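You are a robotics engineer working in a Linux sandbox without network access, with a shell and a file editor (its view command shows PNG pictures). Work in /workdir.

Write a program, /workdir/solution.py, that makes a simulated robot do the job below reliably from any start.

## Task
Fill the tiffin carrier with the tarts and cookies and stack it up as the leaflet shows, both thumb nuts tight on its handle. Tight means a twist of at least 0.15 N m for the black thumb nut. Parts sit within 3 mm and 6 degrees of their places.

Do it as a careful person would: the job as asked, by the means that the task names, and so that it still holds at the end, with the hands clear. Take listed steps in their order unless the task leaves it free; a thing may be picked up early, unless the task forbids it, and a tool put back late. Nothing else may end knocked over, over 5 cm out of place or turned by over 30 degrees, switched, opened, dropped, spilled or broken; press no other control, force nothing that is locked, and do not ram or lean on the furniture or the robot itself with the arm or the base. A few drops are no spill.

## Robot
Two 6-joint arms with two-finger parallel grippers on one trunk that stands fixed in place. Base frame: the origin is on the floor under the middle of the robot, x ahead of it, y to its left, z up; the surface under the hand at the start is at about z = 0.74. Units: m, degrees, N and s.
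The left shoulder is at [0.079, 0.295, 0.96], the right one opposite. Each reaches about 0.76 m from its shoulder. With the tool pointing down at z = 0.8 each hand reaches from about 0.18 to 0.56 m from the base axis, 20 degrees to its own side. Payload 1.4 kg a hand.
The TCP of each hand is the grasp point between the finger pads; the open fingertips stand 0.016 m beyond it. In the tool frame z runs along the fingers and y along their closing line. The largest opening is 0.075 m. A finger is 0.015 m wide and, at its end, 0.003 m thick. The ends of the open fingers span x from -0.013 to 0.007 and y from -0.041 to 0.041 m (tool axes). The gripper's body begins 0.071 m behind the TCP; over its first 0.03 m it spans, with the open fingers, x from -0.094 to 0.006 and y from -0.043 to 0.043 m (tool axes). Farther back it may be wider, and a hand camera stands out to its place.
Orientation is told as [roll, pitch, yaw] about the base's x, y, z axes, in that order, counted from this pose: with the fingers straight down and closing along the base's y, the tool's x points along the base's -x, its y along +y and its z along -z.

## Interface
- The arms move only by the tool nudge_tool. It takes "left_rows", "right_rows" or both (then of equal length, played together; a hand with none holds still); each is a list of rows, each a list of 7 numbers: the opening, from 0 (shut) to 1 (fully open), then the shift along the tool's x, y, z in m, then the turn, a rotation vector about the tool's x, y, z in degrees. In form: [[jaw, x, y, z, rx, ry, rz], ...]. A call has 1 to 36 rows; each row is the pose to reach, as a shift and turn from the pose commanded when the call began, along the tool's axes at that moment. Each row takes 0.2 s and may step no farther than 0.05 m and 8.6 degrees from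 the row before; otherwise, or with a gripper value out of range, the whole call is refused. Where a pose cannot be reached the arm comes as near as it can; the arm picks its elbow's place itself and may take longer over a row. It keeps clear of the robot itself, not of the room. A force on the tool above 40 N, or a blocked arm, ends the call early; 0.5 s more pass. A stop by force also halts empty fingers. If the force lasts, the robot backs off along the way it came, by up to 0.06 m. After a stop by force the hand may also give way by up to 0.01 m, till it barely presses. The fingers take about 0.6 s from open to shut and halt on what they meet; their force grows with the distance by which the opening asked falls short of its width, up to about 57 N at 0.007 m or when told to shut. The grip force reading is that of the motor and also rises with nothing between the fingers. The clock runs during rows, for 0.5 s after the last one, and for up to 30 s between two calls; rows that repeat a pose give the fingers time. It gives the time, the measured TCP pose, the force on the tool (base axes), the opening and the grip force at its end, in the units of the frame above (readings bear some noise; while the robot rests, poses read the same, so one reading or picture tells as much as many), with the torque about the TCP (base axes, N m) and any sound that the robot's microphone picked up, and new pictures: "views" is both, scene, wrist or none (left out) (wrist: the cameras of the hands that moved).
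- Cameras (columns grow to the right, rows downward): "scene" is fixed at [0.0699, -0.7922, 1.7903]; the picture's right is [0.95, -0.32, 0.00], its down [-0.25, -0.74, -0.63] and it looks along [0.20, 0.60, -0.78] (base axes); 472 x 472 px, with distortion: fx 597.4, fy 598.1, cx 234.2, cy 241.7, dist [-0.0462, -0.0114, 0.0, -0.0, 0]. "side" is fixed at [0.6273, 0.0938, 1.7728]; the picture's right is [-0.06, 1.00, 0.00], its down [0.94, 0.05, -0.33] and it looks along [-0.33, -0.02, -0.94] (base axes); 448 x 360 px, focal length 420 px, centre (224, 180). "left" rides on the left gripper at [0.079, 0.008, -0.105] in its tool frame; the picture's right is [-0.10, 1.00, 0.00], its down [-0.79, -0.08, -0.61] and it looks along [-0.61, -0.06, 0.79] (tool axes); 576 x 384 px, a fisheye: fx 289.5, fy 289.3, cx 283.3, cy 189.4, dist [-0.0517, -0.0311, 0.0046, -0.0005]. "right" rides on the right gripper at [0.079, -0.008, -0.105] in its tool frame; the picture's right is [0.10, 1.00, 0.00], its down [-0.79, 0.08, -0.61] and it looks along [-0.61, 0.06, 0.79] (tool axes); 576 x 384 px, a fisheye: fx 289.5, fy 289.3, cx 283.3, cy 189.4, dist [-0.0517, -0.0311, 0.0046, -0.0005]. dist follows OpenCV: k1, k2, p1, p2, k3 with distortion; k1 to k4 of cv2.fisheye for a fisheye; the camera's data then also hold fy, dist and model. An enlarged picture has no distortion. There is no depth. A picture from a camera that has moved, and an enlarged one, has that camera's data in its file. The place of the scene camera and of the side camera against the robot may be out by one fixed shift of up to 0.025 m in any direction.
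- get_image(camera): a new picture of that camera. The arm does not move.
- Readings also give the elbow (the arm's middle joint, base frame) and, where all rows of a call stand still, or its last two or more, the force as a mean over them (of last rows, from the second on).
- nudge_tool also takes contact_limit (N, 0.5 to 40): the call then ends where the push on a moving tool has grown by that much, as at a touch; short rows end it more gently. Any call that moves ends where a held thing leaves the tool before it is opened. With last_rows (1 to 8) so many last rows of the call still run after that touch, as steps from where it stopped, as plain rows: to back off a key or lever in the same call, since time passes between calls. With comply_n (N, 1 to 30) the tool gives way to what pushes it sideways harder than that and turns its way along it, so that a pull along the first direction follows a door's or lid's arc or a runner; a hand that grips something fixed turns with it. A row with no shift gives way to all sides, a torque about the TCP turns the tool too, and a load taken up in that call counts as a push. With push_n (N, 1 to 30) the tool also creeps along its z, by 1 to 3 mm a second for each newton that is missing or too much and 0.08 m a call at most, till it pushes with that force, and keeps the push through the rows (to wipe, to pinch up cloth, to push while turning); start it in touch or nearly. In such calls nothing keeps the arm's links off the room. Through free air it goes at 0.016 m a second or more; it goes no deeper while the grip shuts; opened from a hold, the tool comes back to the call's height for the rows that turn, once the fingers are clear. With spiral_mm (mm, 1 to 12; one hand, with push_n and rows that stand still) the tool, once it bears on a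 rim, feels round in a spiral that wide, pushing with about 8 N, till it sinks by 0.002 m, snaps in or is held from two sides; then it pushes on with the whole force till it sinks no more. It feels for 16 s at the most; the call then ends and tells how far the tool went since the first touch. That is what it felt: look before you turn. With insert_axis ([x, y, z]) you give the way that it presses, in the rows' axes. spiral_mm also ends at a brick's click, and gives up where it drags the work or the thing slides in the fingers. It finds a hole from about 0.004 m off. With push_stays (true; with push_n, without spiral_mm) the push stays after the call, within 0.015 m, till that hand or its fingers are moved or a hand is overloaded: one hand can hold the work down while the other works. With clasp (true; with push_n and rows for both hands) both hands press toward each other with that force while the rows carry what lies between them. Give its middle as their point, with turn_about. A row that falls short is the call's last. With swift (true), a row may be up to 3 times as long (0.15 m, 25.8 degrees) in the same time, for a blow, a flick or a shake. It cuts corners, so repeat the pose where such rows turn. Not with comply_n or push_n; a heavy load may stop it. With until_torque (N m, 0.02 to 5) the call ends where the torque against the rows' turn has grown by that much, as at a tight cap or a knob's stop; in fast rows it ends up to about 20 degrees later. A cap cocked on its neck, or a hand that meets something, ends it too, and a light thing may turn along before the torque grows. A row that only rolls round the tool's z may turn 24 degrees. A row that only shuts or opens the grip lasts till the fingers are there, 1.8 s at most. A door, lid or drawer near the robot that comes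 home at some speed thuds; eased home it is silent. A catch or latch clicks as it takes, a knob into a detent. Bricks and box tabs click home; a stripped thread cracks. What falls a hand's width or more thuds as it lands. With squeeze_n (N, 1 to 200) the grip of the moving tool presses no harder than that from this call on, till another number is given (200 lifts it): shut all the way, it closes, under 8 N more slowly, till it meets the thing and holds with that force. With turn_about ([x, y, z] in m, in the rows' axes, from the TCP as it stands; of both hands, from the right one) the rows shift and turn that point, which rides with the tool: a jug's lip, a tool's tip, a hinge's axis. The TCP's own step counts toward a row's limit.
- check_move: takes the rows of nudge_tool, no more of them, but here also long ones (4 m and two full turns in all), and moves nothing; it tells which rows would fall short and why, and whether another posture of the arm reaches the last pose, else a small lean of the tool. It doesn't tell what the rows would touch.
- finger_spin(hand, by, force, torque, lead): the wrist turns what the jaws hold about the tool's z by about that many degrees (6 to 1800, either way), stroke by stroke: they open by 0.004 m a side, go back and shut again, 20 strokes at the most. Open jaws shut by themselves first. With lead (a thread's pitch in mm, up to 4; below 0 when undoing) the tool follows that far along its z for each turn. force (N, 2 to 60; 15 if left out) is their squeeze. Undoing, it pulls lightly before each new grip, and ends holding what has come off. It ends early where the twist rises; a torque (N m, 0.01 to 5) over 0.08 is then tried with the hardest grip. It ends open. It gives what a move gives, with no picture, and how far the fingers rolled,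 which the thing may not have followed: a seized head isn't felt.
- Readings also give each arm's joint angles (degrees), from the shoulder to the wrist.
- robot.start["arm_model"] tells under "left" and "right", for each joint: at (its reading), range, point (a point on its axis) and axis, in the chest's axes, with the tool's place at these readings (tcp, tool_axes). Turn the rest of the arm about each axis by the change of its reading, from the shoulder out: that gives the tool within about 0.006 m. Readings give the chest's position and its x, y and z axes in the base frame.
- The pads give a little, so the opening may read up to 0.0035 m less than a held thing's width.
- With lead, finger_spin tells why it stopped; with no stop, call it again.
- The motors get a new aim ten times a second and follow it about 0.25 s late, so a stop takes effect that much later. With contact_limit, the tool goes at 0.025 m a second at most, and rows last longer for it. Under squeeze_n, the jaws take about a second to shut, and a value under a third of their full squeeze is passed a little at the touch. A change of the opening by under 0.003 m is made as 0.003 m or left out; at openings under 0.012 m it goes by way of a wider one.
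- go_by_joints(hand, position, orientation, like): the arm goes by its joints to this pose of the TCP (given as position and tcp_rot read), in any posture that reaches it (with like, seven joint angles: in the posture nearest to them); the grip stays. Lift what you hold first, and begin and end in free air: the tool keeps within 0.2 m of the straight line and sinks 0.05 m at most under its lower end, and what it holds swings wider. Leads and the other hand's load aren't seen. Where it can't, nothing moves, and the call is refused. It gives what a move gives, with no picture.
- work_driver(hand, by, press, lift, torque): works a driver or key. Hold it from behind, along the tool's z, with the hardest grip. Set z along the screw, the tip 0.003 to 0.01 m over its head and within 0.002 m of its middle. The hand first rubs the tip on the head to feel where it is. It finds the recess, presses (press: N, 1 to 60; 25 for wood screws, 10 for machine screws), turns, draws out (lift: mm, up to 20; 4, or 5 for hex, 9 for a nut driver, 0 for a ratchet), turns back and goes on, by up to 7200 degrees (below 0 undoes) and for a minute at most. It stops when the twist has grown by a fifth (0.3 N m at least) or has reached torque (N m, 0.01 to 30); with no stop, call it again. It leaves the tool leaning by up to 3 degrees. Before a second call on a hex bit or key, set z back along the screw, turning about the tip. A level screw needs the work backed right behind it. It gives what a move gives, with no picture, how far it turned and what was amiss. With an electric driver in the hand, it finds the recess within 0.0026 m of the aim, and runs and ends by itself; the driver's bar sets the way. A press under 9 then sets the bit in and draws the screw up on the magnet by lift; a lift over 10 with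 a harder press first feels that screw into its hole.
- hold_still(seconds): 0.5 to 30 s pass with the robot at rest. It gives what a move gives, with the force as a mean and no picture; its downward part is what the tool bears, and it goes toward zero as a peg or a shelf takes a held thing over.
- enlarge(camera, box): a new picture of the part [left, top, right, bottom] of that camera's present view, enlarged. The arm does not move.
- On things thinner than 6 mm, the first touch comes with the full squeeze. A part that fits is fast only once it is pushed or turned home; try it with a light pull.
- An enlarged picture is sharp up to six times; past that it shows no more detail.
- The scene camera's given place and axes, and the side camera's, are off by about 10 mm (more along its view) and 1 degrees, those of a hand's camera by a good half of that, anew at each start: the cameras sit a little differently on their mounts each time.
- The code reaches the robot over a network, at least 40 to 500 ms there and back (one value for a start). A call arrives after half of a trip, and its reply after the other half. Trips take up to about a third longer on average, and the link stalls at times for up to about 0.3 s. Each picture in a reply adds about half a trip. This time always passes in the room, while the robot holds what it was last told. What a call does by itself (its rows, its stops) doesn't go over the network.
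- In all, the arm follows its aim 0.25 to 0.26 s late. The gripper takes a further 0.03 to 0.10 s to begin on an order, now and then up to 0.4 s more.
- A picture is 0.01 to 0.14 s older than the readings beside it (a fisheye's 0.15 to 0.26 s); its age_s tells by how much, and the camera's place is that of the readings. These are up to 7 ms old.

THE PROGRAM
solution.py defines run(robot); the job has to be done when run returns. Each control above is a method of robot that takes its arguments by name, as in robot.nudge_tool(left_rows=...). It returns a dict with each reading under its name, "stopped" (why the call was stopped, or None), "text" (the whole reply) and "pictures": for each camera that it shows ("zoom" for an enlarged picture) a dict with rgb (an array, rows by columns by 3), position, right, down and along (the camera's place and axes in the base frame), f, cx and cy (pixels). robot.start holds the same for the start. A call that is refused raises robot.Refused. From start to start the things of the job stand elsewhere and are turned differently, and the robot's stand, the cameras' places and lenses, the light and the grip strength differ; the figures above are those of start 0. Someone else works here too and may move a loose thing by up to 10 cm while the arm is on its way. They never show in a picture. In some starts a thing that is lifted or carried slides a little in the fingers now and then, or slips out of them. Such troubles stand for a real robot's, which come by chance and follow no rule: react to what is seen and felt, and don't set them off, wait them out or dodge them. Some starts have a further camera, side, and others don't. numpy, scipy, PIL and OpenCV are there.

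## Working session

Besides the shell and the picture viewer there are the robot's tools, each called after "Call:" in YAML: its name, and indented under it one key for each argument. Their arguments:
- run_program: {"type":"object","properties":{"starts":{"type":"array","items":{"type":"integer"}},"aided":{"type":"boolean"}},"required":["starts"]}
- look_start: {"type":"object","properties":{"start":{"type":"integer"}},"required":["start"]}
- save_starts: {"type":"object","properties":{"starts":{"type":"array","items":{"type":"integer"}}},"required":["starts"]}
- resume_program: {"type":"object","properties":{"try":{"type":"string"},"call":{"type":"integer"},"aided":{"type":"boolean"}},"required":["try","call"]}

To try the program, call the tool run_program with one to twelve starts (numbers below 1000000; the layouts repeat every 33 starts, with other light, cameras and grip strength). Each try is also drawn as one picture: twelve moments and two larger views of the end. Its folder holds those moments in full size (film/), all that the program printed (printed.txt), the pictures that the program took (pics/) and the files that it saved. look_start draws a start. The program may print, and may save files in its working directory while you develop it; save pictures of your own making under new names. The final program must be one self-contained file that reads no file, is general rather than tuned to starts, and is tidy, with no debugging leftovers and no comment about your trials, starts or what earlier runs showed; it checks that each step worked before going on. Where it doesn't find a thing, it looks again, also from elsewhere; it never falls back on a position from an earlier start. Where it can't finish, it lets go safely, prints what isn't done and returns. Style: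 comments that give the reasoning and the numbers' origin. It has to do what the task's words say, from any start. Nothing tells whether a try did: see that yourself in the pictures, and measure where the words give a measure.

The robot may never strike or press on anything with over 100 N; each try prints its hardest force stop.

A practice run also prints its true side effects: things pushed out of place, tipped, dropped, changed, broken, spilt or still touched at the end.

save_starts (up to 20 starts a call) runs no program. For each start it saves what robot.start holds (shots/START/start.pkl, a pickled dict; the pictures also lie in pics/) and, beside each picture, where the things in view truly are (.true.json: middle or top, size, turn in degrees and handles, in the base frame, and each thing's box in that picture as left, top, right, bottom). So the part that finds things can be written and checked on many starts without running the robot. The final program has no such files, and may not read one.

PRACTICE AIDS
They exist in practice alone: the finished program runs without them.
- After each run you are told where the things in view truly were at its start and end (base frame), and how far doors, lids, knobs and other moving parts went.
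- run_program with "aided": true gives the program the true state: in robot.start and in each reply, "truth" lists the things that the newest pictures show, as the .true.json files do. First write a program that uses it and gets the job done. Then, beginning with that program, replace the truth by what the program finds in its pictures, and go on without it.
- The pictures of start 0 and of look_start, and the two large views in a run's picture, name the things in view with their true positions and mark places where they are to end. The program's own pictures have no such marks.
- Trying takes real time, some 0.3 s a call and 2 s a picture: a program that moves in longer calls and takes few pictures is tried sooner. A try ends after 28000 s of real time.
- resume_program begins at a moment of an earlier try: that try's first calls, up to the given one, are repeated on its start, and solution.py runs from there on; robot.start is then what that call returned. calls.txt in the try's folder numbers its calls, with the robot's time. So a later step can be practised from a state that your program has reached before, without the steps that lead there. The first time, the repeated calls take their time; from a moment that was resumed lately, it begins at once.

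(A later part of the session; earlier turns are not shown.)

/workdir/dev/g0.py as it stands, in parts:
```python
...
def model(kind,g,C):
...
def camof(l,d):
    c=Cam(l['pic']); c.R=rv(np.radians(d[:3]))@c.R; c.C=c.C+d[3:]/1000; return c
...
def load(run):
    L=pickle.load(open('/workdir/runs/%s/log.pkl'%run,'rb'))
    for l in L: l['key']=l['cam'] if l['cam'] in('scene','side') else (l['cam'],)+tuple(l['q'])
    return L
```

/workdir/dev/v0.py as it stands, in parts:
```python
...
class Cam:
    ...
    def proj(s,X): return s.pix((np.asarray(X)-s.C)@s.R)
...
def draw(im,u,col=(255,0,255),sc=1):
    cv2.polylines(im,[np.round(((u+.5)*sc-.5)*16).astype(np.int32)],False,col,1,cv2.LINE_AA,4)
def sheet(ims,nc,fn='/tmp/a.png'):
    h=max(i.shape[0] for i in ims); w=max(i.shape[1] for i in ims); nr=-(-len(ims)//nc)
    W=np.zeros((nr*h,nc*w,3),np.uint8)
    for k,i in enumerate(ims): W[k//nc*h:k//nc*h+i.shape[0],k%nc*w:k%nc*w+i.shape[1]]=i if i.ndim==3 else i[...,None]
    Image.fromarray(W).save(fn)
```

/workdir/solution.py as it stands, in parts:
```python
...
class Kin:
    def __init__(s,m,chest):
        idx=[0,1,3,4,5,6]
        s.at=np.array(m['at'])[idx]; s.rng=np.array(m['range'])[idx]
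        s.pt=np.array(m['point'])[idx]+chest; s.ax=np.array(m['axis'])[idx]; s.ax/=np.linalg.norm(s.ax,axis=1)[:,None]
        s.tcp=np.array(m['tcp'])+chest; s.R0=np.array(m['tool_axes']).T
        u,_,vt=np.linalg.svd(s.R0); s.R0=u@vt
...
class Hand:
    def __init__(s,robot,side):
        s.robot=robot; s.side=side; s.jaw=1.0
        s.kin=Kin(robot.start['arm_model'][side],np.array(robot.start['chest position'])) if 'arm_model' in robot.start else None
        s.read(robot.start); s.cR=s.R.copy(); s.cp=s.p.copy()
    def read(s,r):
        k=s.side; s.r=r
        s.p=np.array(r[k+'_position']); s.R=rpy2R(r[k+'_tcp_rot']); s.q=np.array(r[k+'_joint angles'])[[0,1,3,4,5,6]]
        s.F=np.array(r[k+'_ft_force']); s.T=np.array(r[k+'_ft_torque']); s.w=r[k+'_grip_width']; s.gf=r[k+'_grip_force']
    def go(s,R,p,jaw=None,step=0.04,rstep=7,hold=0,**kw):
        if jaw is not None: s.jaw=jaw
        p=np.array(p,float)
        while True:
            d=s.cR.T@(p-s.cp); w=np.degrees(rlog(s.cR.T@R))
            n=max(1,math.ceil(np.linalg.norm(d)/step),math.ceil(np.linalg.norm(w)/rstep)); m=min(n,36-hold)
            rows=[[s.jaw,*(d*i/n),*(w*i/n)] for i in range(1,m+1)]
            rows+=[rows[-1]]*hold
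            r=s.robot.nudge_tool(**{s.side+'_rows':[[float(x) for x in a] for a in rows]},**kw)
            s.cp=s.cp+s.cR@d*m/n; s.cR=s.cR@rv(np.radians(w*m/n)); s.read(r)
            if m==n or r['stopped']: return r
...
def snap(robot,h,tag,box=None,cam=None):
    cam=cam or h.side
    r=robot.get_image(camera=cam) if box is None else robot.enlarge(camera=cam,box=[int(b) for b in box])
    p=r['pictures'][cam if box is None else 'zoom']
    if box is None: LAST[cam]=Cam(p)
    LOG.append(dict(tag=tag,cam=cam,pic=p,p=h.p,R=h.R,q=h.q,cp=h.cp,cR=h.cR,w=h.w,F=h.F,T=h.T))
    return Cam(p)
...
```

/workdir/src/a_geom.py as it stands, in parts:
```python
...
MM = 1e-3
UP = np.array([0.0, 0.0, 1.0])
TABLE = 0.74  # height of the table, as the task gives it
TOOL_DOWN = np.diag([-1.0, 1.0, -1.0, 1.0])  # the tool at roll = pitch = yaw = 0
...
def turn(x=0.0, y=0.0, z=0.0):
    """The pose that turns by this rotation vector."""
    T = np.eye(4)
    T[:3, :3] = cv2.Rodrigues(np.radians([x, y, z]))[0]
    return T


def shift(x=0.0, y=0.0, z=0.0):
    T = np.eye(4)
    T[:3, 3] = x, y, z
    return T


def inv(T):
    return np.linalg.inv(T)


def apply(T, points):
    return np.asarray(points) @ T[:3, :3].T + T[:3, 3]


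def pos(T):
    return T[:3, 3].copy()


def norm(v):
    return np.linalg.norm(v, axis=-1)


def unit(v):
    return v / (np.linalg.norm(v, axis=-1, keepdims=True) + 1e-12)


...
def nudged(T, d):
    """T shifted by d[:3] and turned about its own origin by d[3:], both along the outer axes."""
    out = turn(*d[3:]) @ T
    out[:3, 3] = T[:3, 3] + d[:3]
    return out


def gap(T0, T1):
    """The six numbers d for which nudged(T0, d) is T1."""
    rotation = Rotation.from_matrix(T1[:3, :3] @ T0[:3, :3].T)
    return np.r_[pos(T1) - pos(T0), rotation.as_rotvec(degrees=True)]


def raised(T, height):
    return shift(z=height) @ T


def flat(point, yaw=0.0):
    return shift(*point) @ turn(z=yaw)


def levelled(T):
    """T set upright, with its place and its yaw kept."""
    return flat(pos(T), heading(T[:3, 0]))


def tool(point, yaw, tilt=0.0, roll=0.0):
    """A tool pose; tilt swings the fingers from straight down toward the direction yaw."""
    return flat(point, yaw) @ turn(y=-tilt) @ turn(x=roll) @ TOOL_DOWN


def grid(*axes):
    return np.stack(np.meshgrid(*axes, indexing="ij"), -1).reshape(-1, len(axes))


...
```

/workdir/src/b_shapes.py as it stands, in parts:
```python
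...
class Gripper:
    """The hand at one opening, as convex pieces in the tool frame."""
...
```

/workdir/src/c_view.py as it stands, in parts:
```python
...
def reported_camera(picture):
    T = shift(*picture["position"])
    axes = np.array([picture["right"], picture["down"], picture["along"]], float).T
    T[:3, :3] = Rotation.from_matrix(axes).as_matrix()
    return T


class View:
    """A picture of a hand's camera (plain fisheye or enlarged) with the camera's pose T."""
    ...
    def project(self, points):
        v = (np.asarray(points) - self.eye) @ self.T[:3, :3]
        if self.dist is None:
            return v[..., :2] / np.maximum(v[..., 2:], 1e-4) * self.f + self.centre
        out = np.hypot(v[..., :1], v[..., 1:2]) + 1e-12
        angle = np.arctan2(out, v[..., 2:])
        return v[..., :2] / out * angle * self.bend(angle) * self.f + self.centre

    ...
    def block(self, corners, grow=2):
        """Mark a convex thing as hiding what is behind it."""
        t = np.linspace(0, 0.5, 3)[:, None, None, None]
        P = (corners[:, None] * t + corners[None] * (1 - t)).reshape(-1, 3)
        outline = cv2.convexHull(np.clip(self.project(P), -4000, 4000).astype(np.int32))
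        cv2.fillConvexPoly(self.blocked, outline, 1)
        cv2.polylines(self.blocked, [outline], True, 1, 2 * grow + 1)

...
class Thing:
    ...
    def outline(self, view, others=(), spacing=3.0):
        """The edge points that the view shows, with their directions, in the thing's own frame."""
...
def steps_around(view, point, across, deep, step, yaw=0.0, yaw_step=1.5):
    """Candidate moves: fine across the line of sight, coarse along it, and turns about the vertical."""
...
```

```bash
cd /workdir/dev; python - <<'E'
import sys; sys.path.insert(0,'/workdir/dev')
from g0 import *
O,g,D=pickle.load(open('/tmp/b8.pkl','rb'))
L=load('005_start0')
print(list(D)[:2]); print([l['key'] for l in L[:3]]); print([(l['tag'],l['cam']) for l in L])
L=load('006_start0');print([(l['tag'],l['key'] in D) for l in L])
E
```

```text
['R', 'H']
[('left', np.float64(0.1), np.float64(3.0), np.float64(106.1), np.float64(70.9), np.float64(90.1), np.float64(0.2)), ('left', np.float64(0.1), np.float64(20.3), np.float64(91.9), np.float64(87.7), np.float64(90.0), np.float64(0.2)), ('left', np.float64(-0.2), np.float64(25.1), np.float64(87.3), np.float64(67.5), np.float64(90.0), np.float64(-0.1))]
[('L0', 'left'), ('L1', 'left'), ('L2', 'left'), ('L2pink', 'left'), ('L2lid', 'left'), ('L3', 'left'), ('L4', 'left'), ('L4pink', 'left'), ('L5', 'left'), ('L6', 'left'), ('L7', 'left'), ('L8', 'left'), ('L9', 'left'), ('L9base', 'left'), ('L10', 'left'), ('L11', 'left'), ('L11handle', 'left'), ('L12', 'left'), ('R0', 'right'), ('R1', 'right'), ('R2', 'right'), ('R3', 'right'), ('R4', 'right'), ('R5', 'right'), ('R6', 'right'), ('R7', 'right'), ('R8', 'right'), ('R9', 'right')]
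[('scene', False), ('scene_base', False), ('scene_lid', False), ('scene_pink', False), ('scene_yellow', False), ('scene_handle', False), ('scene_past', False), ('side', False), ('side_base', False), ('side_lid', False), ('side_pink', False), ('side_yellow', False), ('side_handle', False), ('side_past', False), ('g0_1', False), ('gz0_1', False), ('g0_0.4', False), ('gz0_0.4', False), ('g0_0', False), ('gz0_0', False), ('g90_0', False), ('gz90_0', False), ('g90_1', False), ('gz90_1', False), ('g-90_1', False), ('gz-90_1', False), ('jaw1', False), ('zjaw1', False), ('jaw0.7', False), ('zjaw0.7', False), ('jaw0.4', False), ('zjaw0.4', False), ('jaw0', False), ('zjaw0', False), ('R0', False), ('R0side', False), ('R0cash', False), ('R0pine', False), ('R1', False), ('R1side', False), ('R1cash', False), ('R1pine', False), ('R1nut', False), ('R2', False), ('R2choc', False), ('R2cash', False), ('R3', False), ('R3nut', False), ('R3pine', False), ('R3handle', False), ('L0', False), ('L0pink', False), ('L0eye', False), ('L1', False), ('L1lid', False), ('L1eye', False), ('L2', False), ('L2lid', False), ('L2eye', False), ('L3', False), ('L3yellow', False), ('L4', False), ('L4base', False), ('L4rod0', False), ('L4rod1', False), ('L5', False), ('L5base', False), ('L5rod0', False), ('L5rod1', False)]
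```

```bash
cd /workdir/dev; sed -i 's/^O,g,D=/O,D,g=/' /tmp/j.py; python /tmp/j.py
```

```text
Traceback (most recent call last):
  File "/tmp/j.py", line 14, in <module>
    c=camof(l,D[k]); tc=toolcam(l,F[0,side])
                        ^^^^^^^
NameError: name 'toolcam' is not defined
```

```bash
cd /workdir/dev; sed -i 's/^from g0 import/from f0 import/' /tmp/j.py; python /tmp/j.py
```

```text
left [ 0.73 -3.43  4.15 -4.17  1.16  1.23] rms [2.3  3.09 3.26 0.24 0.3  0.31] max [7.46 6.16 6.19 0.62 1.05 1.2 ]
left [ 0.6  -2.19  3.16 -4.56  1.13  1.1   6.03 -0.43 -4.31] rms [1.91 2.57 2.31 0.25 0.29 0.31] max [5.26 5.26 4.73 0.6  0.91 1.21]
left [ 0.61 -4.32  5.22 -4.47  1.13  1.11  5.23 -0.4  -3.95  1.83 -2.66  1.9 ] rms [2.07 2.53 1.37 0.23 0.28 0.31] max [5.7  4.84 2.71 0.61 0.71 1.21]
left [  0.33  -0.27   0.55  -3.91   1.08   0.84 -15.49   0.3    3.99] rms [1.32 1.18 0.81 0.24 0.29 0.31] max [4.09 2.43 1.83 0.55 0.87 1.22]
left [  0.24  -1.48   1.21  -3.27   1.08   0.75   1.93  -0.59  -4.5    0.89  -1.44   1.6  -12.87  -0.1   -3.07] rms [0.85 0.55 0.68 0.23 0.23 0.31] max [3.24 1.25 1.24 0.56 0.75 1.22]
[  0.1   3.  106.1  70.9  90.1   0.2] [-1.32 -0.15  1.14  0.99 -3.89  0.47] [ 0.31 -0.94  0.12 -0.08  0.17 -0.04]
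[ 0.1 20.3 91.9 87.7 90.   0.2] [-0.98  0.48 -5.04  1.09 -4.27  0.07] [ 0.82 -0.33 -0.47 -0.17 -0.18 -0.02]
[-0.2 25.1 87.3 67.5 90.  -0.1] [-1.38 -0.36  1.05  0.97 -3.66  0.44] [-0.04 -0.82 -0.04 -0.12  0.12 -0.06]
[ 0.  27.9 86.8 55.5 89.9 -0.1] [-1.64  0.62  3.64  0.81 -3.52  0.72] [ 0.16  0.42  0.24 -0.12  0.1   0.04]
[ 0.  30.6 88.2 41.1 90.   0. ] [-2.18  0.31  5.87  0.65 -3.42  0.92] [ 0.53  0.33  0.46 -0.1   0.03  0.09]
[ 0.  33.2 86.9 30.4 89.9  0. ] [-4.42  0.08  8.05  0.62 -3.63  1.06] [-0.58  0.29  1.24  0.06 -0.33  0.12]
[-4.6 23.9 89.6 66.6 90.2 40.1] [-0.74  0.19  1.57  0.82 -3.57  0.34] [-0.49 -0.24  0.33 -0.56  0.11 -0.17]
[  4.6  23.3  90.3  66.5  90.  -39.9] [-1.48  1.35  2.22  0.88 -4.16  0.74] [-0.09  0.34 -0.1   0.1  -0.31  0.23]
[  7.2  17.1  98.7  64.3  90.  -82.6] [-0.54  2.15  4.5   0.47 -4.61  0.77] [-0.21  0.35 -0.16 -0.13 -0.75  0.26]
[29.  44.1 50.2 85.3 89.8 -1.4] [-2.55 -5.17 -0.26 -0.46 -3.87  0.7 ] [ 0.06  0.3  -0.92  0.34 -0.21  0.18]
[28.9 27.7 76.2 61.2 89.6 -1. ] [-3.24 -4.98  4.03 -0.6  -3.75  0.89] [ 0.41 -0.08 -0.54  0.38 -0.22  0.13]
[36.6 32.9 73.  73.8 90.3 36.5] [-2.94 -7.85 -0.02 -0.94 -3.59  0.7 ] [ 0.24  0.21 -1.1   0.39  0.01  0.18]
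[  0.2   2.9 106.5  70.3  90.7   0.3] [-1.56 -0.01  1.26  1.05 -3.9   0.5 ] [ 0.07 -0.74  0.14 -0.01  0.16 -0.02]
[-13.1  15.  126.6  13.7  84.5 -12. ] [-3.8   3.09  7.37  1.32 -3.33  1.09] [ 0.29 -0.21  1.08 -0.1  -0.15  0.2 ]
[ 14.6  15.3 126.4  13.8  95.8  13.2] [-2.59 -2.15  7.4  -0.28 -3.62  0.98] [ 0.85  0.8   0.92 -0.03 -0.    0.1 ]
[10.  46.1 68.7 62.6 90.5 10.1] [-1.66 -2.97  1.54  0.45 -3.63  0.47] [-0.45 -0.61  0.54  0.04  0.05 -0.08]
[ 14.2   6.2 127.   44.5  90.4  14.1] [-1.15 -2.67  1.35  0.14 -3.99  0.76] [ 0.23 -0.17  0.1   0.09  0.08  0.21]
[38.7 25.  91.4 48.2 98.2 27.6] [-4.2  -8.25  4.21 -1.27 -3.2   0.84] [ 0.47 -0.15 -0.82  0.36  0.19  0.08]
[34.3 35.5 70.5 59.3 99.4 32.9] [-7.41 -6.59  3.34 -1.23 -3.37 -0.47] [-3.24  1.25 -1.17  0.09  0.08 -1.22]
right [ 0.19 -0.06  0.16 -0.06  0.43 -0.12] rms [1.13 1.48 0.82 0.18 0.23 0.12] max [1.71 2.7  2.01 0.49 0.58 0.19]
right [ 0.15  0.26  0.13 -0.41  0.43 -0.16  1.52 -0.01 -2.18] rms [1.04 1.2  0.69 0.19 0.23 0.12] max [2.41 1.79 1.99 0.54 0.53 0.18]
right [ 0.17 -0.17  0.37  0.16  0.43 -0.12  1.49 -0.16 -0.19  0.3  -0.86  1.89] rms [1.   1.16 0.61 0.18 0.14 0.12] max [2.35 1.76 1.56 0.49 0.35 0.19]
right [-0.04 -0.08  0.41 -0.28  0.43 -0.35 -0.39  1.82  0.91] rms [1.06 1.4  0.86 0.18 0.23 0.13] max [1.82 2.48 2.14 0.48 0.59 0.19]
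right [-0.06 -1.29  1.71  0.14  0.44 -0.35  1.97 -0.58 -2.89  0.76 -1.81  2.08  2.45  3.19 -3.72] rms [0.49 0.81 0.67 0.17 0.13 0.13] max [0.84 1.6  1.86 0.36 0.33 0.2 ]
[ 19.3   5.8 103.2  71.2  90.4  19.2] [-1.04 -0.33  0.28 -0.41 -0.36  0.12] [-0.06 -0.56  0.31 -0.1   0.07 -0.17]
[16.6 22.7 88.3 87.4 84.7 15.7] [ 0.86  0.99 -0.31 -0.24 -0.66  0.46] [ 0.84  0.66  0.61 -0.05 -0.2   0.05]
[14.1 33.  75.1 71.8 89.7 14.1] [-0.78  1.58  0.41 -0.25  0.04  0.42] [0.02 1.26 0.55 0.16 0.18 0.13]
[13.4 33.1 84.1 43.1 94.3 12.7] [-1.88  1.03 -0.09 -0.27  0.05  0.33] [ 0.12  0.84  0.36  0.3  -0.09  0.2 ]
[18.6 38.4 77.3 35.5 98.7 16.1] [-1.99 -1.   -0.94 -0.43  0.22  0.11] [ 0.12 -0.97  0.27  0.24 -0.04  0.08]
[ 19.3  27.8  83.6  68.5  90.1 -25.3] [ 0.9  -0.73 -0.04 -0.5  -0.3   0.18] [ 0.52  0.22 -0.26 -0.11 -0.09 -0.11]
[10.9 24.6 88.5 67.2 90.1 55.2] [-1.65  2.45  0.45 -0.23 -0.1   0.39] [-0.53  0.43  0.43  0.18  0.04  0.1 ]
[ 22.7  23.   90.7  66.7  90.  -66.9] [ 1.5  -0.98  0.06 -0.38 -0.54  0.12] [-0.54  0.08 -0.64 -0.   -0.33 -0.17]
[32.5 40.3 55.9 68.5 90.6  2.6] [-0.85 -1.93 -1.29 -0.64 -0.23  0.12] [-0.68 -0.54 -0.75 -0.08 -0.15 -0.04]
[ 19.2   6.4 102.4  70.8  90.1  18.7] [-1.47  0.83  0.33 -0.45 -0.37  0.44] [-0.48  0.63  0.32 -0.13  0.05  0.15]
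[22.5 30.1 76.2 73.1 90.3 22.1] [-0.96  0.75 -0.01 -0.43 -0.14  0.44] [-0.4   0.6   0.08 -0.05  0.07  0.15]
[27.2 66.4 46.4 65.8 90.2 27.4] [ 0.43 -1.54 -0.77 -0.48 -0.05  0.19] [ 0.62 -1.6   0.39  0.02 -0.05 -0.09]
[55.3 44.8 88.4 46.1 90.2 35.5] [ 1.21 -2.38 -2.37 -0.77 -0.4   0.23] [ 0.57 -0.88 -1.86 -0.36 -0.15 -0.06]
```

```bash
cd /workdir && df -h . | tail -1 && cat > src/d_arm.py <<'E'
# ---------------------------------------------------------------------------------------------
# The arms.
# ---------------------------------------------------------------------------------------------
JOINTS = [0, 1, 3, 4, 5, 6]  # the third of the seven readings is no joint on this arm
BENT_ELBOW = 28.0  # the elbow reads 14 degrees when straight; near that it is slow to answer


class Kinematics:
    """A waist, three parallel pitch joints, a wrist swing and a roll; the last two axes meet."""

    def __init__(self, model, chest):
        self.at = np.array(model["at"], float)[JOINTS]
        self.limits = np.array(model["range"], float)[JOINTS]
        self.limits[2, 0] = BENT_ELBOW
        self.points = points = np.array(model["point"], float)[JOINTS] + chest
        self.axes = unit(np.array(model["axis"], float)[JOINTS])
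        self.home = shift(*(np.array(model["tcp"]) + chest))
        self.home[:3, :3] = Rotation.from_matrix(np.array(model["tool_axes"]).T).as_matrix()
        self.waist = points[0]
        wrist = points[5] + self.axes[5] * ((points[4] - points[5]) @ self.axes[5])
        self.wrist = apply(inv(self.home), wrist)
        out = np.cross(self.axes[1], UP)
        shoulder, elbow, bend, end = (complex((p - self.waist) @ out, p[2]) for p in (*points[1:4], wrist))
        self.shoulder, self.links = shoulder, (abs(elbow - shoulder), abs(bend - elbow), abs(end - bend))
        self.signs = np.sign([self.axes[0, 2], -1, 1, 1, self.axes[4] @ out, -self.axes[5, 2]])
        self.zero = np.zeros(6)
        self.zero = self.solve(self.home) - self.at

    def forward(self, angles):
        T = np.eye(4)
        for point, axis, angle in zip(self.points, self.axes, angles - self.at):
            joint = turn(*axis * angle)
            joint[:3, 3] = point - joint[:3, :3] @ point
            T = T @ joint
        return T @ self.home

    def solve(self, T):
        """The joint angles, elbow up, for one tool pose or many; out of reach the arm is straight."""
        x, y, fingers = T[..., :3, 0], T[..., :3, 1], T[..., :3, 2]
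        wrist = T[..., :3, :3] @ self.wrist + T[..., :3, 3]
        level = (wrist - self.waist) * [1, 1, 0]
        out = unit(level)
        left = np.cross(UP, out)
        swing_axis = unit(np.cross(fingers, left))
        pitch = np.arctan2(fingers[..., 2], dot(fingers, out))  # the last link points the way the fingers do
        upper, fore, last = self.links
        reach = norm(level) + 1j * wrist[..., 2] - last * np.exp(1j * pitch) - self.shoulder
        elbow = np.arccos(np.clip((abs(reach) ** 2 - upper ** 2 - fore ** 2) / (2 * upper * fore), -1, 1))
        rise = np.angle(reach) + np.arctan2(fore * np.sin(elbow), upper + fore * np.cos(elbow))
        angles = [np.arctan2(out[..., 1], out[..., 0]), rise, elbow, rise - elbow - pitch,
                  np.arcsin(dot(fingers, left)), np.arctan2(dot(y, swing_axis), -dot(x, swing_axis))]
        return np.degrees(np.stack(angles, -1)) * self.signs - self.zero


class Arm:
    """One arm with its gripper and its camera. Its poses are true ones, as far as it is calibrated."""

    def __init__(self, robot, side):
        self.robot, self.side = robot, side
        self.kin = Kinematics(robot.start["arm_model"][side], np.array(robot.start["chest position"]))
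        self.take(robot.start)
        self.opening = OPEN
        self.lens = View(robot.start["pictures"][side], np.eye(4))
        self.mount = self.told_mount = inv(self.read) @ reported_camera(robot.start["pictures"][side])
        self.set_errors(np.zeros(9))

    def set_errors(self, errors):
        """Six errors of the joints' readings, and the error of the tool's place in the start posture."""
        self.errors = errors
        self.offset = shift(*(errors[6:] + pos(self.kin.home) - pos(self.kin.forward(self.kin.at + errors[:6]))))

    def take(self, reply):
        self.read = shift(*reply[self.side + "_position"]) @ TOOL_DOWN
        self.read[:3, :3] = Rotation.from_euler("xyz", reply[self.side + "_tcp_rot"], degrees=True).as_matrix() @ self.read[:3, :3]
        self.width = reply[self.side + "_grip_width"]
        self.reply = reply

    def pose_at(self, angles):
        return self.offset @ self.kin.forward(angles + self.errors[:6])

    def angles_for(self, T):
        return self.kin.solve(inv(self.offset) @ T) - self.errors[:6]

    @property
    def T(self):
        return self.pose_at(self.kin.solve(self.read))

    def margin(self, T):
        """Degrees that the joints have to spare at T (one pose or many)."""
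        angles = self.angles_for(T)
        return np.minimum(angles - self.kin.limits[:, 0], self.kin.limits[:, 1] - angles).min(-1)

    def call(self, name, **arguments):
        reply = getattr(self.robot, name)(**arguments)
        self.take(reply)
        return reply

    def play(self, steps, **options):
        """Play rows, given as poses relative to the tool; tells whether they ran to their end."""
        rows = [[self.opening / OPEN, *pos(S), *Rotation.from_matrix(S[:3, :3]).as_rotvec(degrees=True)] for S in steps]
        reply = self.call("nudge_tool", **{self.side + "_rows": np.round(rows, 6).tolist()}, **options)
        return not reply["stopped"]

    def follow(self, path, pace=0.03, rest=1, **options):
        """Go through the poses at up to pace (m) a row, setting out and arriving gently.

        Rows are reckoned from the measured pose, so whatever the soft joints fell short by is made up.
        """
        reads = [self.read] + [self.kin.forward(self.angles_for(T)) for T in path]
        gaps = [gap(a, b) for a, b in zip(reads, reads[1:])]
        rows = np.cumsum([0] + [max(norm(d[:3]) / pace, norm(d[3:]) / 7, 1e-6) for d in gaps])
        strides = [min(1, 0.3 * (k + 1), 0.3 * (n - k)) for n in [math.ceil(rows[-1] + min(2.4, 2 * rows[-1]))] for k in range(n)]
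        poses = []
        for at in np.cumsum(strides) / sum(strides) * rows[-1]:
            i = min(np.searchsorted(rows, at) - 1, len(gaps) - 1)
            poses.append(nudged(reads[i], gaps[i] * (at - rows[i]) / (rows[i + 1] - rows[i])))
        poses += poses[-1:] * rest
        origin = self.read
        for i in range(0, len(poses), 36):
            if not self.play([inv(origin) @ T for T in poses[i:i + 36]], **options):
                return False
            origin = poses[i:i + 36][-1]
        return True

    def settle(self, T, within=0.5 * MM, tries=4):
        """Close the last millimetres to T, which friction and sag leave."""
        for _ in range(tries):
            d = gap(self.T @ shift(*TIP), T @ shift(*TIP))
            if norm(d[:3]) < within and norm(d[3:]) < 0.5:
                break
            self.follow([T])

    def grip(self, opening, rows=3, **options):
        self.opening = opening
        self.play([np.eye(4)] * rows, **options)

    def look(self, around=None):
        """A picture from this hand's camera; enlarged to the points around, if given."""
        if around is None:
            picture = self.robot.get_image(camera=self.side)["pictures"][self.side]
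        else:
            self.lens.T = self.T @ self.mount
            u = np.clip(self.lens.project(around), 0, self.lens.size - 1)
            middle, half = (u.min(0) + u.max(0)) / 2, max(np.ptp(u, axis=0).max() / 2, 40)
            box = np.r_[np.maximum(middle - half, 0), np.minimum(middle + half, self.lens.size)]
            picture = self.robot.enlarge(camera=self.side, box=box.astype(int).tolist())["pictures"]["zoom"]
        return self.view_of(picture)

    def view_of(self, picture):
        angles = self.kin.solve(reported_camera(picture) @ inv(self.told_mount))
        T = self.pose_at(angles)
        view = View(picture, T @ self.mount)
        view.arm, view.angles = self, angles
        for piece in Gripper.at(self.width).seen:
            view.block(apply(T, piece))
        return view


E
python - <<'E'
s=open('/workdir/src/a_geom.py').read()
s=s.replace('''def unit(v):''','''def dot(a, b):
    return (a * b).sum(-1)


def unit(v):''')
open('/workdir/src/a_geom.py','w').write(s)
E
cat > dev/hook0.py <<'E'
# ---- development only ----
import pickle, time
np.set_printoptions(suppress=True, linewidth=200, precision=2)
class Spy:
    def __init__(s, robot, start=None, n=0):
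        s.robot = robot; s.start = start or robot.start; s.Refused = robot.Refused; s.n = n
    def __getattr__(s, name):
        if name.startswith('__') or name == 'robot': raise AttributeError(name)
        def f(**kw):
            r = getattr(s.robot, name)(**kw); s.n += 1
            odd = [l for l in r['text'].split('\n') if l and not l.startswith(('t:', 'left_', 'right_', 'chest '))]
            if odd and name not in ('enlarge', 'get_image'): print('  [%d %s] %s' % (s.n, name, ' | '.join(odd)[:400]))
            return r
        return f
SHOTS = []
def overlay(view, things, name, others=True):
    im = view.rgb.copy()
    im[view.blocked > 0] = im[view.blocked > 0] * 0.7 + np.array([0, 0, 60])
    for k, t in enumerate(things):
        X = apply(t.T, t.outline(view, [o for o in things if o is not t and others], spacing=4)[0])
        for a in view.project(X): cv2.circle(im, tuple(np.round(a * 16).astype(int)), 13, [(0, 255, 0), (255, 0, 255), (0, 255, 255)][k % 3], -1, cv2.LINE_AA, 4)
    cv2.putText(im, name, (4, 14), 0, 0.5, (255, 0, 0), 1, cv2.LINE_AA)
    cv2.imwrite('o_%s.jpg' % name, im[..., ::-1], [1, 92])
    return im
def d6(A, B):
    d = gap(A, B); return np.r_[d[:3] * 1000, d[3:]]
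def p6(T): return np.r_[pos(T) * 1000, Rotation.from_matrix(T[:3, :3]).as_euler('xyz', degrees=True)]
def start0(robot, n=0):
    st = pickle.load(open('/workdir/shots/0/start.pkl', 'rb'))
    spy = Spy(robot, st, n); arms = []
    for side, e, sh, m in (('left', [0.33, -0.27, 0.55, -3.91, 1.08, 0.84], [-15.49, 0.3, 3.99], [0.26, -0.01, 0.07, -2.7, 1.0, 6.0]),
                           ('right', [-0.04, -0.08, 0.41, -0.28, 0.43, -0.35], [-0.39, 1.82, 0.91], [-0.64, -0.38, 0.04, -0.7, 4.9, 3.1])):
        a = Arm(spy, side); a.set_errors(np.r_[e, 0, 0, 0]); a.offset = shift(*np.array(sh) * MM)
        a.mount = nudged(a.told_mount, np.r_[np.array(m[3:]) * MM, m[:3]]); a.take(robot.start); arms.append(a)
    return arms
def state(a, tag=''):
    r = a.reply; print(tag, 'n', a.robot.n, 'T', p6(a.T @ TOOL_DOWN), 'F', r[a.side + '_ft_force'], 'Tq', r[a.side + '_ft_torque'], 'w', a.width, r[a.side + '_grip_force'])
def box_of(t, grow=0.0):
    return apply(t.T, grid(*zip(t.shape.low - grow, t.shape.high + grow)))
E
cat > build.sh <<'E'
#!/bin/bash
# build.sh [dev files...]: solution.py = src/*.py + the given development files
cd /workdir; cat src/*.py "$@" > solution.py; python -c "import ast;ast.parse(open('/workdir/solution.py').read())"
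E
chmod +x build.sh
cat > dev/x1.py <<'E'
def run(robot):
    L, R = start0(robot)
    R.follow([tool([0.25, -0.4, 0.98], -20)])
    # leaflet
    L.follow([tool([0.45, 0.15, 0.98], -20, 35)], rest=2)
    v = L.look(); overlay(v, [], 'leaf')
    # touch the table with shut fingers
    L.follow([tool([0.35, 0.34, 0.9], 0, 0)]); L.grip(0.01)
    for tilt in (0, 21):
        T = tool([0.385, 0.30, 0.74], 0, tilt) @ shift(*-TIP)
        L.follow([raised(T, 0.08), raised(T, 0.012)]); L.settle(raised(T, 0.012))
        for k in range(10):
            L.play([inv(L.read) @ raised(L.read, -0.002)] * 2)
            print('tilt', tilt, k, 'tip', apply(L.T, TIP) * 1000, L.reply['left_ft_force'])
        L.follow([raised(T, 0.08)])
    green = Thing('green', 'tier', flat([0.304, 0.433, TABLE], 18))
    base = Thing('base', 'base', flat([0.44, 0.05, TABLE], -90))
    G = tool([-0.014, 0, 0.008], 0, 20) @ shift(*-TIP)
    G = turn(z=90) @ G
    best = max((turn(z=a) @ G for a in (0, 180)), key=lambda g: L.margin(green.T @ g))
    print('margin', L.margin(green.T @ best))
    L.opening = 0.02
    H = raised(green.T @ best, 0.05)
    L.follow([raised(L.T, 0.06), raised(H, 0.06), H], rest=2); L.settle(H)
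    v = L.look(box_of(green))
    t0 = time.time()
    T, s = fit(green, [v], [.005, .005, .005, 1, 1, 3], steps=steps_around(v, green.middle, .008, .009, .001, 3))
    print('green', d6(green.T, T), s, time.time() - t0); green.T = T; overlay(v, [green], 'green')
    P = levelled(green.T) @ best
    L.follow([raised(P, 0.012)], pace=0.015); L.settle(raised(P, 0.012)); L.follow([P], pace=0.01); L.settle(P); state(L, 'down'); print(d6(P, L.T))
    v = L.look(box_of(green)); T, s = fit(green, [v], [.002, .002, .002, 1, 1, 1]); print('green', d6(green.T, T), s); green.T = T; overlay(v, [green], 'green2')
    L.grip(0, rows=4); state(L, 'shut')
    held = inv(L.T) @ green.T
    L.follow([raised(L.T, 0.04)], pace=0.015, rest=2); state(L, 'lifted')
    green.T = L.T @ held
    v = L.look(box_of(green)); T, s = fit(green, [v], [.003, .003, .003, 3, 3, 3], steps=steps_around(v, green.middle, .004, .003, .001, 3)); print('green', d6(green.T, T), s, p6(T)); green.T = T; overlay(v, [green], 'green3')
    held = inv(L.T) @ green.T
    goal = max((base.T @ shift(z=ROD_TOP - 0.021 + 0.008) @ turn(z=a) for a in (0, 180)), key=lambda g: L.margin(g @ inv(held)))
    H = goal @ inv(held); print('margin', L.margin(H))
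    qa, qb = L.angles_for(raised(L.T, 0.12)), L.angles_for(raised(H, 0.04))
    L.follow([L.pose_at(qa + (qb - qa) * k / 8) for k in range(9)] + [H], rest=2); L.settle(H); state(L, 'over')
    green.T = L.T @ held
    v = L.look(np.r_[box_of(green), apply(base.T, [[ROD_X, 0, 0.08], [-ROD_X, 0, 0.08]])])
    T, s = fit(green, [v], [.003, .003, .003, 3, 3, 3], steps=steps_around(v, green.middle, .004, .003, .001, 3)); print('green', d6(green.T, T), s, p6(T)); green.T = T
    T, s = fit(base, [v], [.004, .004, .004, .7, .7, 1.5], others=[green], steps=steps_around(v, base.middle, .006, .006, .001, 1.5)); print('base', d6(base.T, T), s); base.T = T
    overlay(v, [green, base], 'over')
    pickle.dump((L.robot.n, inv(L.T) @ green.T, base.T), open('s.pkl', 'wb'))
E
./build.sh dev/hook0.py dev/x1.py && python - <<'E'
exec(open('/workdir/solution.py').read())
class Rb: 
    start=pickle.load(open('/workdir/shots/0/start.pkl','rb')); Refused=Exception
L,R=start0(Rb)
print(L.kin.solve(L.read),p6(L.T),d6(L.read,L.T), d6(L.read,L.kin.forward(L.kin.solve(L.read))))
for tilt in(0,20,40):
    print([ (r,float(L.margin(tool([0.06+r,0.3,0.76],0,tilt)).round())) for r in (0.3,0.45,0.5,0.55,0.6,0.65,0.7)])
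E
```

```text
/dev/vda        252G  1.6G   80G   2% /
[13.2   9.57 99.74 71.81 89.95 13.1 ] [ 316.46  226.96  956.77  179.61    2.69 -179.58] [-1.64 -2.04  0.27  0.2  -3.79  0.52] [-0. -0. -0. -0.  0. -0.]
[(0.3, 52.0), (0.45, 21.0), (0.5, -15.0), (0.55, -15.0), (0.6, -15.0), (0.65, -15.0), (0.7, -15.0)]
[(0.3, 42.0), (0.45, 61.0), (0.5, 41.0), (0.55, 8.0), (0.6, -15.0), (0.65, -15.0), (0.7, -15.0)]
[(0.3, 21.0), (0.45, 60.0), (0.5, 71.0), (0.55, 55.0), (0.6, 32.0), (0.65, -15.0), (0.7, -15.0)]
```

Call:
run_program:
  starts: [0]

```text
start 0: the program ran to its end; ended at 95 s after 63 calls; force stops 0; side effects: tiffin green is still touched; picture: runs/007_start0/film.png
truly, at the start (base frame, m): tiffin carrier base middle [0.44, 0.05, 0.803], turned -90.0 degrees; green tiffin tier middle [0.304, 0.433, 0.755], turned 18.0 degrees; baked pineapple tart middle [0.394, -0.184, 0.759], turned 106.0 degrees; baked pineapple tart middle [0.228, -0.188, 0.751], turned -98.0 degrees; baked pineapple tart middle [0.243, 0.108, 0.751], turned -37.0 degrees; baked pineapple tart middle [0.553, -0.034, 0.751], turned 155.0 degrees; yellow tiffin tier middle [0.262, 0.234, 0.755], turned -75.0 degrees; chocolate tart middle [0.506, -0.097, 0.754], turned -96.0 degrees; chocolate tart middle [0.554, 0.081, 0.751], turned -48.0 degrees; chocolate tart middle [0.627, -0.234, 0.751], turned 127.0 degrees; chocolate tart middle [0.33, -0.331, 0.751], turned -125.0 degrees; pink tiffin tier middle [0.497, 0.372, 0.755], turned 0.0 degrees; cashew cookie middle [0.253, -0.009, 0.751], turned 142.0 degrees; cashew cookie middle [0.51, -0.17, 0.751], turned 29.0 degrees; cashew cookie middle [0.276, -0.278, 0.751], turned 82.0 degrees; cashew cookie middle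 [0.27, -0.337, 0.751], turned -170.0 degrees
truly, at the end (base frame, m): tiffin carrier base middle [0.44, 0.05, 0.803], turned -90.0 degrees; green tiffin tier middle [0.439, 0.049, 0.865], turned -90.0 degrees; baked pineapple tart middle [0.394, -0.184, 0.759], turned 106.0 degrees; baked pineapple tart middle [0.228, -0.188, 0.751], turned -98.0 degrees; baked pineapple tart middle [0.243, 0.108, 0.751], turned -37.0 degrees; baked pineapple tart middle [0.553, -0.034, 0.751], turned 155.0 degrees; yellow tiffin tier middle [0.262, 0.234, 0.755], turned -75.0 degrees; chocolate tart middle [0.506, -0.097, 0.754], turned -96.0 degrees; chocolate tart middle [0.554, 0.081, 0.751], turned -48.0 degrees; chocolate tart middle [0.627, -0.234, 0.751], turned 127.0 degrees; chocolate tart middle [0.33, -0.331, 0.751], turned -125.0 degrees; pink tiffin tier middle [0.497, 0.372, 0.755], turned 0.0 degrees; cashew cookie middle [0.253, -0.009, 0.751], turned 142.0 degrees; cashew cookie middle [0.51, -0.17, 0.751], turned 29.0 degrees; cashew cookie middle [0.276, -0.278, 0.751], turned 82.0 degrees; cashew cookie middle [0.27, -0.337, 0.751], turned -170.0 degrees
e tool's z of: [220.0, -30.0]
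  [41 nudge_tool] left joints allow a turn about the tool's z of: [220.0, -30.0]
  [42 nudge_tool] left joints allow a turn about the tool's z of: [220.0, -30.0]
green [-4.85  5.38  1.48  1.37  0.52 -0.24] 0.7959872635911612 0.23511362075805664
  [44 nudge_tool] left joints allow a turn about the tool's z of: [210.0, -30.0]
  [45 nudge_tool] left joints allow a turn about the tool's z of: [210.0, -30.0]
  [46 nudge_tool] left joints allow a turn about the tool's z of: [220.0, -30.0]
  [47 nudge_tool] left joints allow a turn about the tool's z of: [220.0, -30.0]
  [48 nudge_tool] left joints allow a turn about the tool's z of: [210.0, -30.0]
  [49 nudge_tool] left joints allow a turn about the tool's z of: [220.0, -30.0]
  [50 nudge_tool] left joints allow a turn about the tool's z of: [220.0, -30.0]
  [51 nudge_tool] left joints allow a turn about the tool's z of: [220.0, -30.0]
  [52 nudge_tool] left joints allow a turn about the tool's z of: [220.0, -30.0]
  [53 nudge_tool] left joints allow a turn about the tool's z of: [220.0, -30.0]
down n 53 T [305.39 420.01 764.1    0.07 -20.01 107.79] F [1.5, 1.0, -0.8] Tq [-0.01, 0.04, 0.0] w 0.0203 0.0
[ 0.3   0.17 -0.42 -0.01  0.07  0.04]
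green [-0.14 -0.73 -0.16  0.2   0.02  0.02] 0.7853116787537602
  [55 nudge_tool] left joints allow a turn about the tool's z of: [220.0, -30.0]
shut n 55 T [305.7  420.2  764.23  -0.03 -20.11 107.8 ] F [0.2, 0.3, -0.1] Tq [-0.02, 0.01, -0.01] w 0.002 57.0
  [56 nudge_tool] left joints allow a turn about the tool's z of: [220.0, -30.0]
lifted n 56 T [302.88 418.21 800.47   0.67 -20.12 107.58] F [0.6, -0.1, -1.7] Tq [0.02, 0.01, 0.01] w 0.002 57.0
green [-0.48 -0.57  0.12  0.1  -0.17 -0.37] 0.8044317237170562 [295.47 435.   777.7    1.71   0.51  17.44]
margin 35.55609589769591
  [58 nudge_tool] left joints allow a turn about the tool's z of: [150.0, -80.0]
  [59 nudge_tool] left joints allow a turn about the tool's z of: [150.0, -80.0]
  [60 nudge_tool] left joints allow a turn about the tool's z of: [150.0, -80.0]
  [61 nudge_tool] left joints allow a turn about the tool's z of: [150.0, -80.0]
  [62 nudge_tool] left joints allow a turn about the tool's z of: [150.0, -80.0]
over n 62 T [422.19  48.64 875.05   0.26 -18.22   0.03] F [-0.8, 0.8, -1.7] Tq [0.04, 0.0, -0.03] w 0.002 56.7
green [-0.16 -1.89 -0.32 -0.27  0.02 -0.07] 0.8052264201904115 [439.52  48.56 851.35  -0.21  -0.15 -90.32]
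base [ 0.42 -1.62  1.88 -0.56 -0.22 -0.34] 0.7189681786798019
```

```bash
cd /workdir && sed -i "s/('t:', 'left_', 'right_', 'chest ')/('t:', 'left_', 'right_', 'chest ', 'left joints allow', 'right joints allow')/" dev/hook0.py; grep -v 'joints allow' runs/007_start0/printed.txt | head -30; cat > dev/sh.py <<'E'
#!/usr/bin/env python
# sh.py cols scale files... -> /tmp/a.png
import sys,cv2,numpy as np
nc=int(sys.argv[1]); sc=float(sys.argv[2]); ims=[cv2.resize(cv2.imread(f),None,fx=sc,fy=sc,interpolation=cv2.INTER_AREA if sc<1 else cv2.INTER_CUBIC) for f in sys.argv[3:]]
h=max(i.shape[0] for i in ims); w=max(i.shape[1] for i in ims); W=np.zeros((-(-len(ims)//nc)*h,nc*w,3),np.uint8)
for k,i in enumerate(ims): W[k//nc*h:k//nc*h+i.shape[0],k%nc*w:k%nc*w+i.shape[1]]=i
cv2.imwrite('/tmp/a.png',W)
E
chmod +x dev/sh.py; cd runs/007_start0; ls . pics; ../../dev/sh.py 2 1 o_leaf.jpg o_green.jpg o_green3.jpg o_over.jpg
```

```text
tilt 0 0 tip [384.24 300.13 750.31] [-0.1, 0.0, 0.0]
tilt 0 1 tip [386.17 299.91 750.02] [-0.5, 0.0, 0.3]
tilt 0 2 tip [386.74 299.91 749.87] [-2.2, -0.2, 0.6]
tilt 0 3 tip [387.37 300.11 749.1 ] [-1.0, -0.1, 0.2]
tilt 0 4 tip [387.14 299.28 746.58] [-0.3, 0.1, 0.8]
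tilt 0 5 tip [387.87 299.59 744.92] [2.6, -0.1, 0.1]
tilt 0 6 tip [387.87 299.07 743.03] [-1.4, 0.2, -0.4]
tilt 0 7 tip [388.6  299.38 741.16] [-0.1, 0.0, 1.8]
tilt 0 8 tip [388.6  299.58 741.06] [0.3, 0.0, 2.7]
tilt 0 9 tip [388.7  299.69 741.06] [1.2, 1.1, 3.0]
tilt 21 0 tip [385.57 300.13 751.11] [1.2, -0.9, 1.0]
tilt 21 1 tip [385.19 300.02 750.15] [1.1, -0.3, 1.9]
tilt 21 2 tip [384.82 299.92 747.46] [-0.6, -0.1, 0.4]
tilt 21 3 tip [385.47 300.13 746.74] [-0.2, -0.5, 0.3]
tilt 21 4 tip [384.56 299.92 744.06] [-1.0, 0.3, 1.5]
tilt 21 5 tip [384.44 300.13 742.63] [-0.5, 0.1, 2.7]
tilt 21 6 tip [384.44 300.34 742.63] [-2.3, 0.5, 4.6]
tilt 21 7 tip [384.44 300.13 742.54] [-2.9, 0.3, 7.9]
tilt 21 8 tip [384.44 300.24 742.54] [-3.3, -0.5, 9.0]
tilt 21 9 tip [384.44 300.34 742.53] [-4.7, -0.4, 11.5]
margin 31.21657753723852
green [-4.85  5.38  1.48  1.37  0.52 -0.24] 0.7959872635911612 0.23511362075805664
down n 53 T [305.39 420.01 764.1    0.07 -20.01 107.79] F [1.5, 1.0, -0.8] Tq [-0.01, 0.04, 0.0] w 0.0203 0.0
[ 0.3   0.17 -0.42 -0.01  0.07  0.04]
green [-0.14 -0.73 -0.16  0.2   0.02  0.02] 0.7853116787537602
shut n 55 T [305.7  420.2  764.23  -0.03 -20.11 107.8 ] F [0.2, 0.3, -0.1] Tq [-0.02, 0.01, -0.01] w 0.002 57.0
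lifted n 56 T [302.88 418.21 800.47   0.67 -20.12 107.58] F [0.6, -0.1, -1.7] Tq [0.02, 0.01, 0.01] w 0.002 57.0
green [-0.48 -0.57  0.12  0.1  -0.17 -0.37] 0.8044317237170562 [295.47 435.   777.7    1.71   0.51  17.44]
margin 35.55609589769591
over n 62 T [422.19  48.64 875.05   0.26 -18.22   0.03] F [-0.8, 0.8, -1.7] Tq [0.04, 0.0, -0.03] w 0.002 56.7
.:
calls.txt
film
film.png
o_green.jpg
o_green2.jpg
o_green3.jpg
o_leaf.jpg
o_over.jpg
pics
printed.txt
s.pkl
solution.py

pics:
000_left.json
000_left.png
000_right.json
000_right.png
000_scene.json
000_scene.png
000_side.json
000_side.png
004_left.json
004_left.png
053_zoom.json
053_zoom.png
066_zoom.json
066_zoom.png
070_zoom.json
070_zoom.png
077_zoom.json
077_zoom.png
```

View /tmp/a.png

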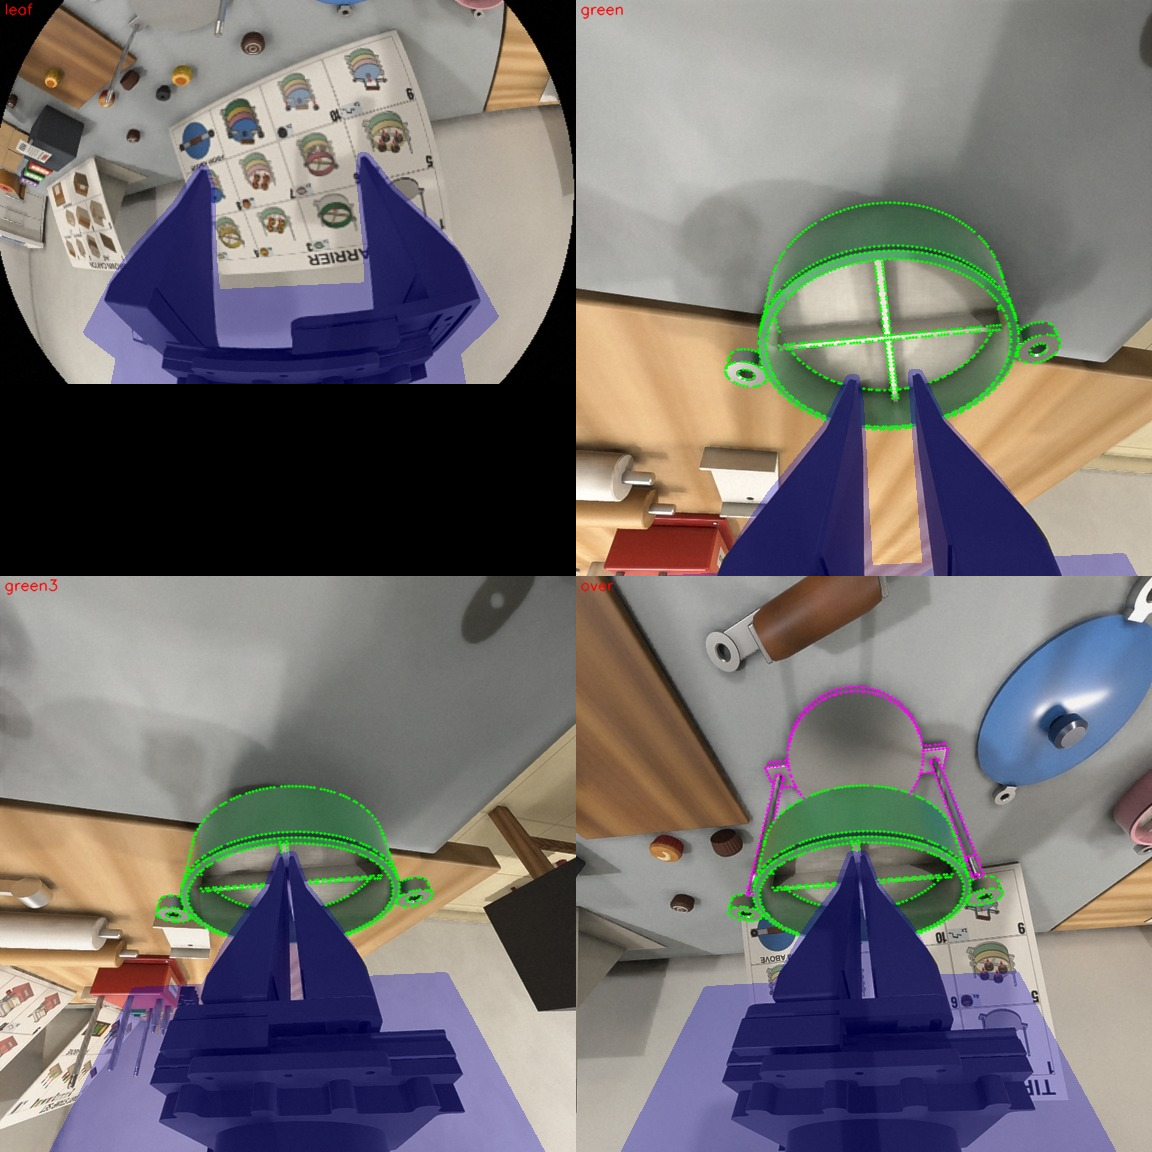

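```bash
cd /workdir/dev; cat > /tmp/g.py <<'E'
import sys; sys.path.insert(0,'/workdir/dev')
from g0 import *
O,D,g=pickle.load(open('/tmp/b8.pkl','rb'))
L=load('006_start0'); ims=[]
for l in L:
    if l['tag'] in('g0_1','g0_0','g90_0','g-90_1'):
        c=camof(l,D['side']); im=c.rgb.copy()
        side=l['tag'].startswith(('g90','g-90'))
        for z in range(-160,21,20):
            P=np.array([[-100,0,z],[100,0,z]] if side else [[0,-80,z],[0,80,z]])/1000
            u=c.proj(P@l['R'].T+l['p']); draw(im,u,(0,200,0) if z else (255,0,0)); cv2.putText(im,str(z),tuple(u[0].astype(int)),0,.35,(255,0,0))
        for a in range(-100,101,20):
            P=np.array([[a,0,-160],[a,0,20]] if side else [[0,a,-160],[0,a,20]])/1000
            u=c.proj(P@l['R'].T+l['p']); draw(im,u,(0,200,0) if a else (255,0,0)); cv2.putText(im,str(a),tuple(u[1].astype(int)),0,.35,(255,0,0))
        ims.append(cv2.addWeighted(im,.5,np.clip(255*(c.rgb/255.)**.6,0,255).astype(np.uint8),.5,0))
sheet(ims,2)
E
python /tmp/g.py
```

```text
(no output)
```

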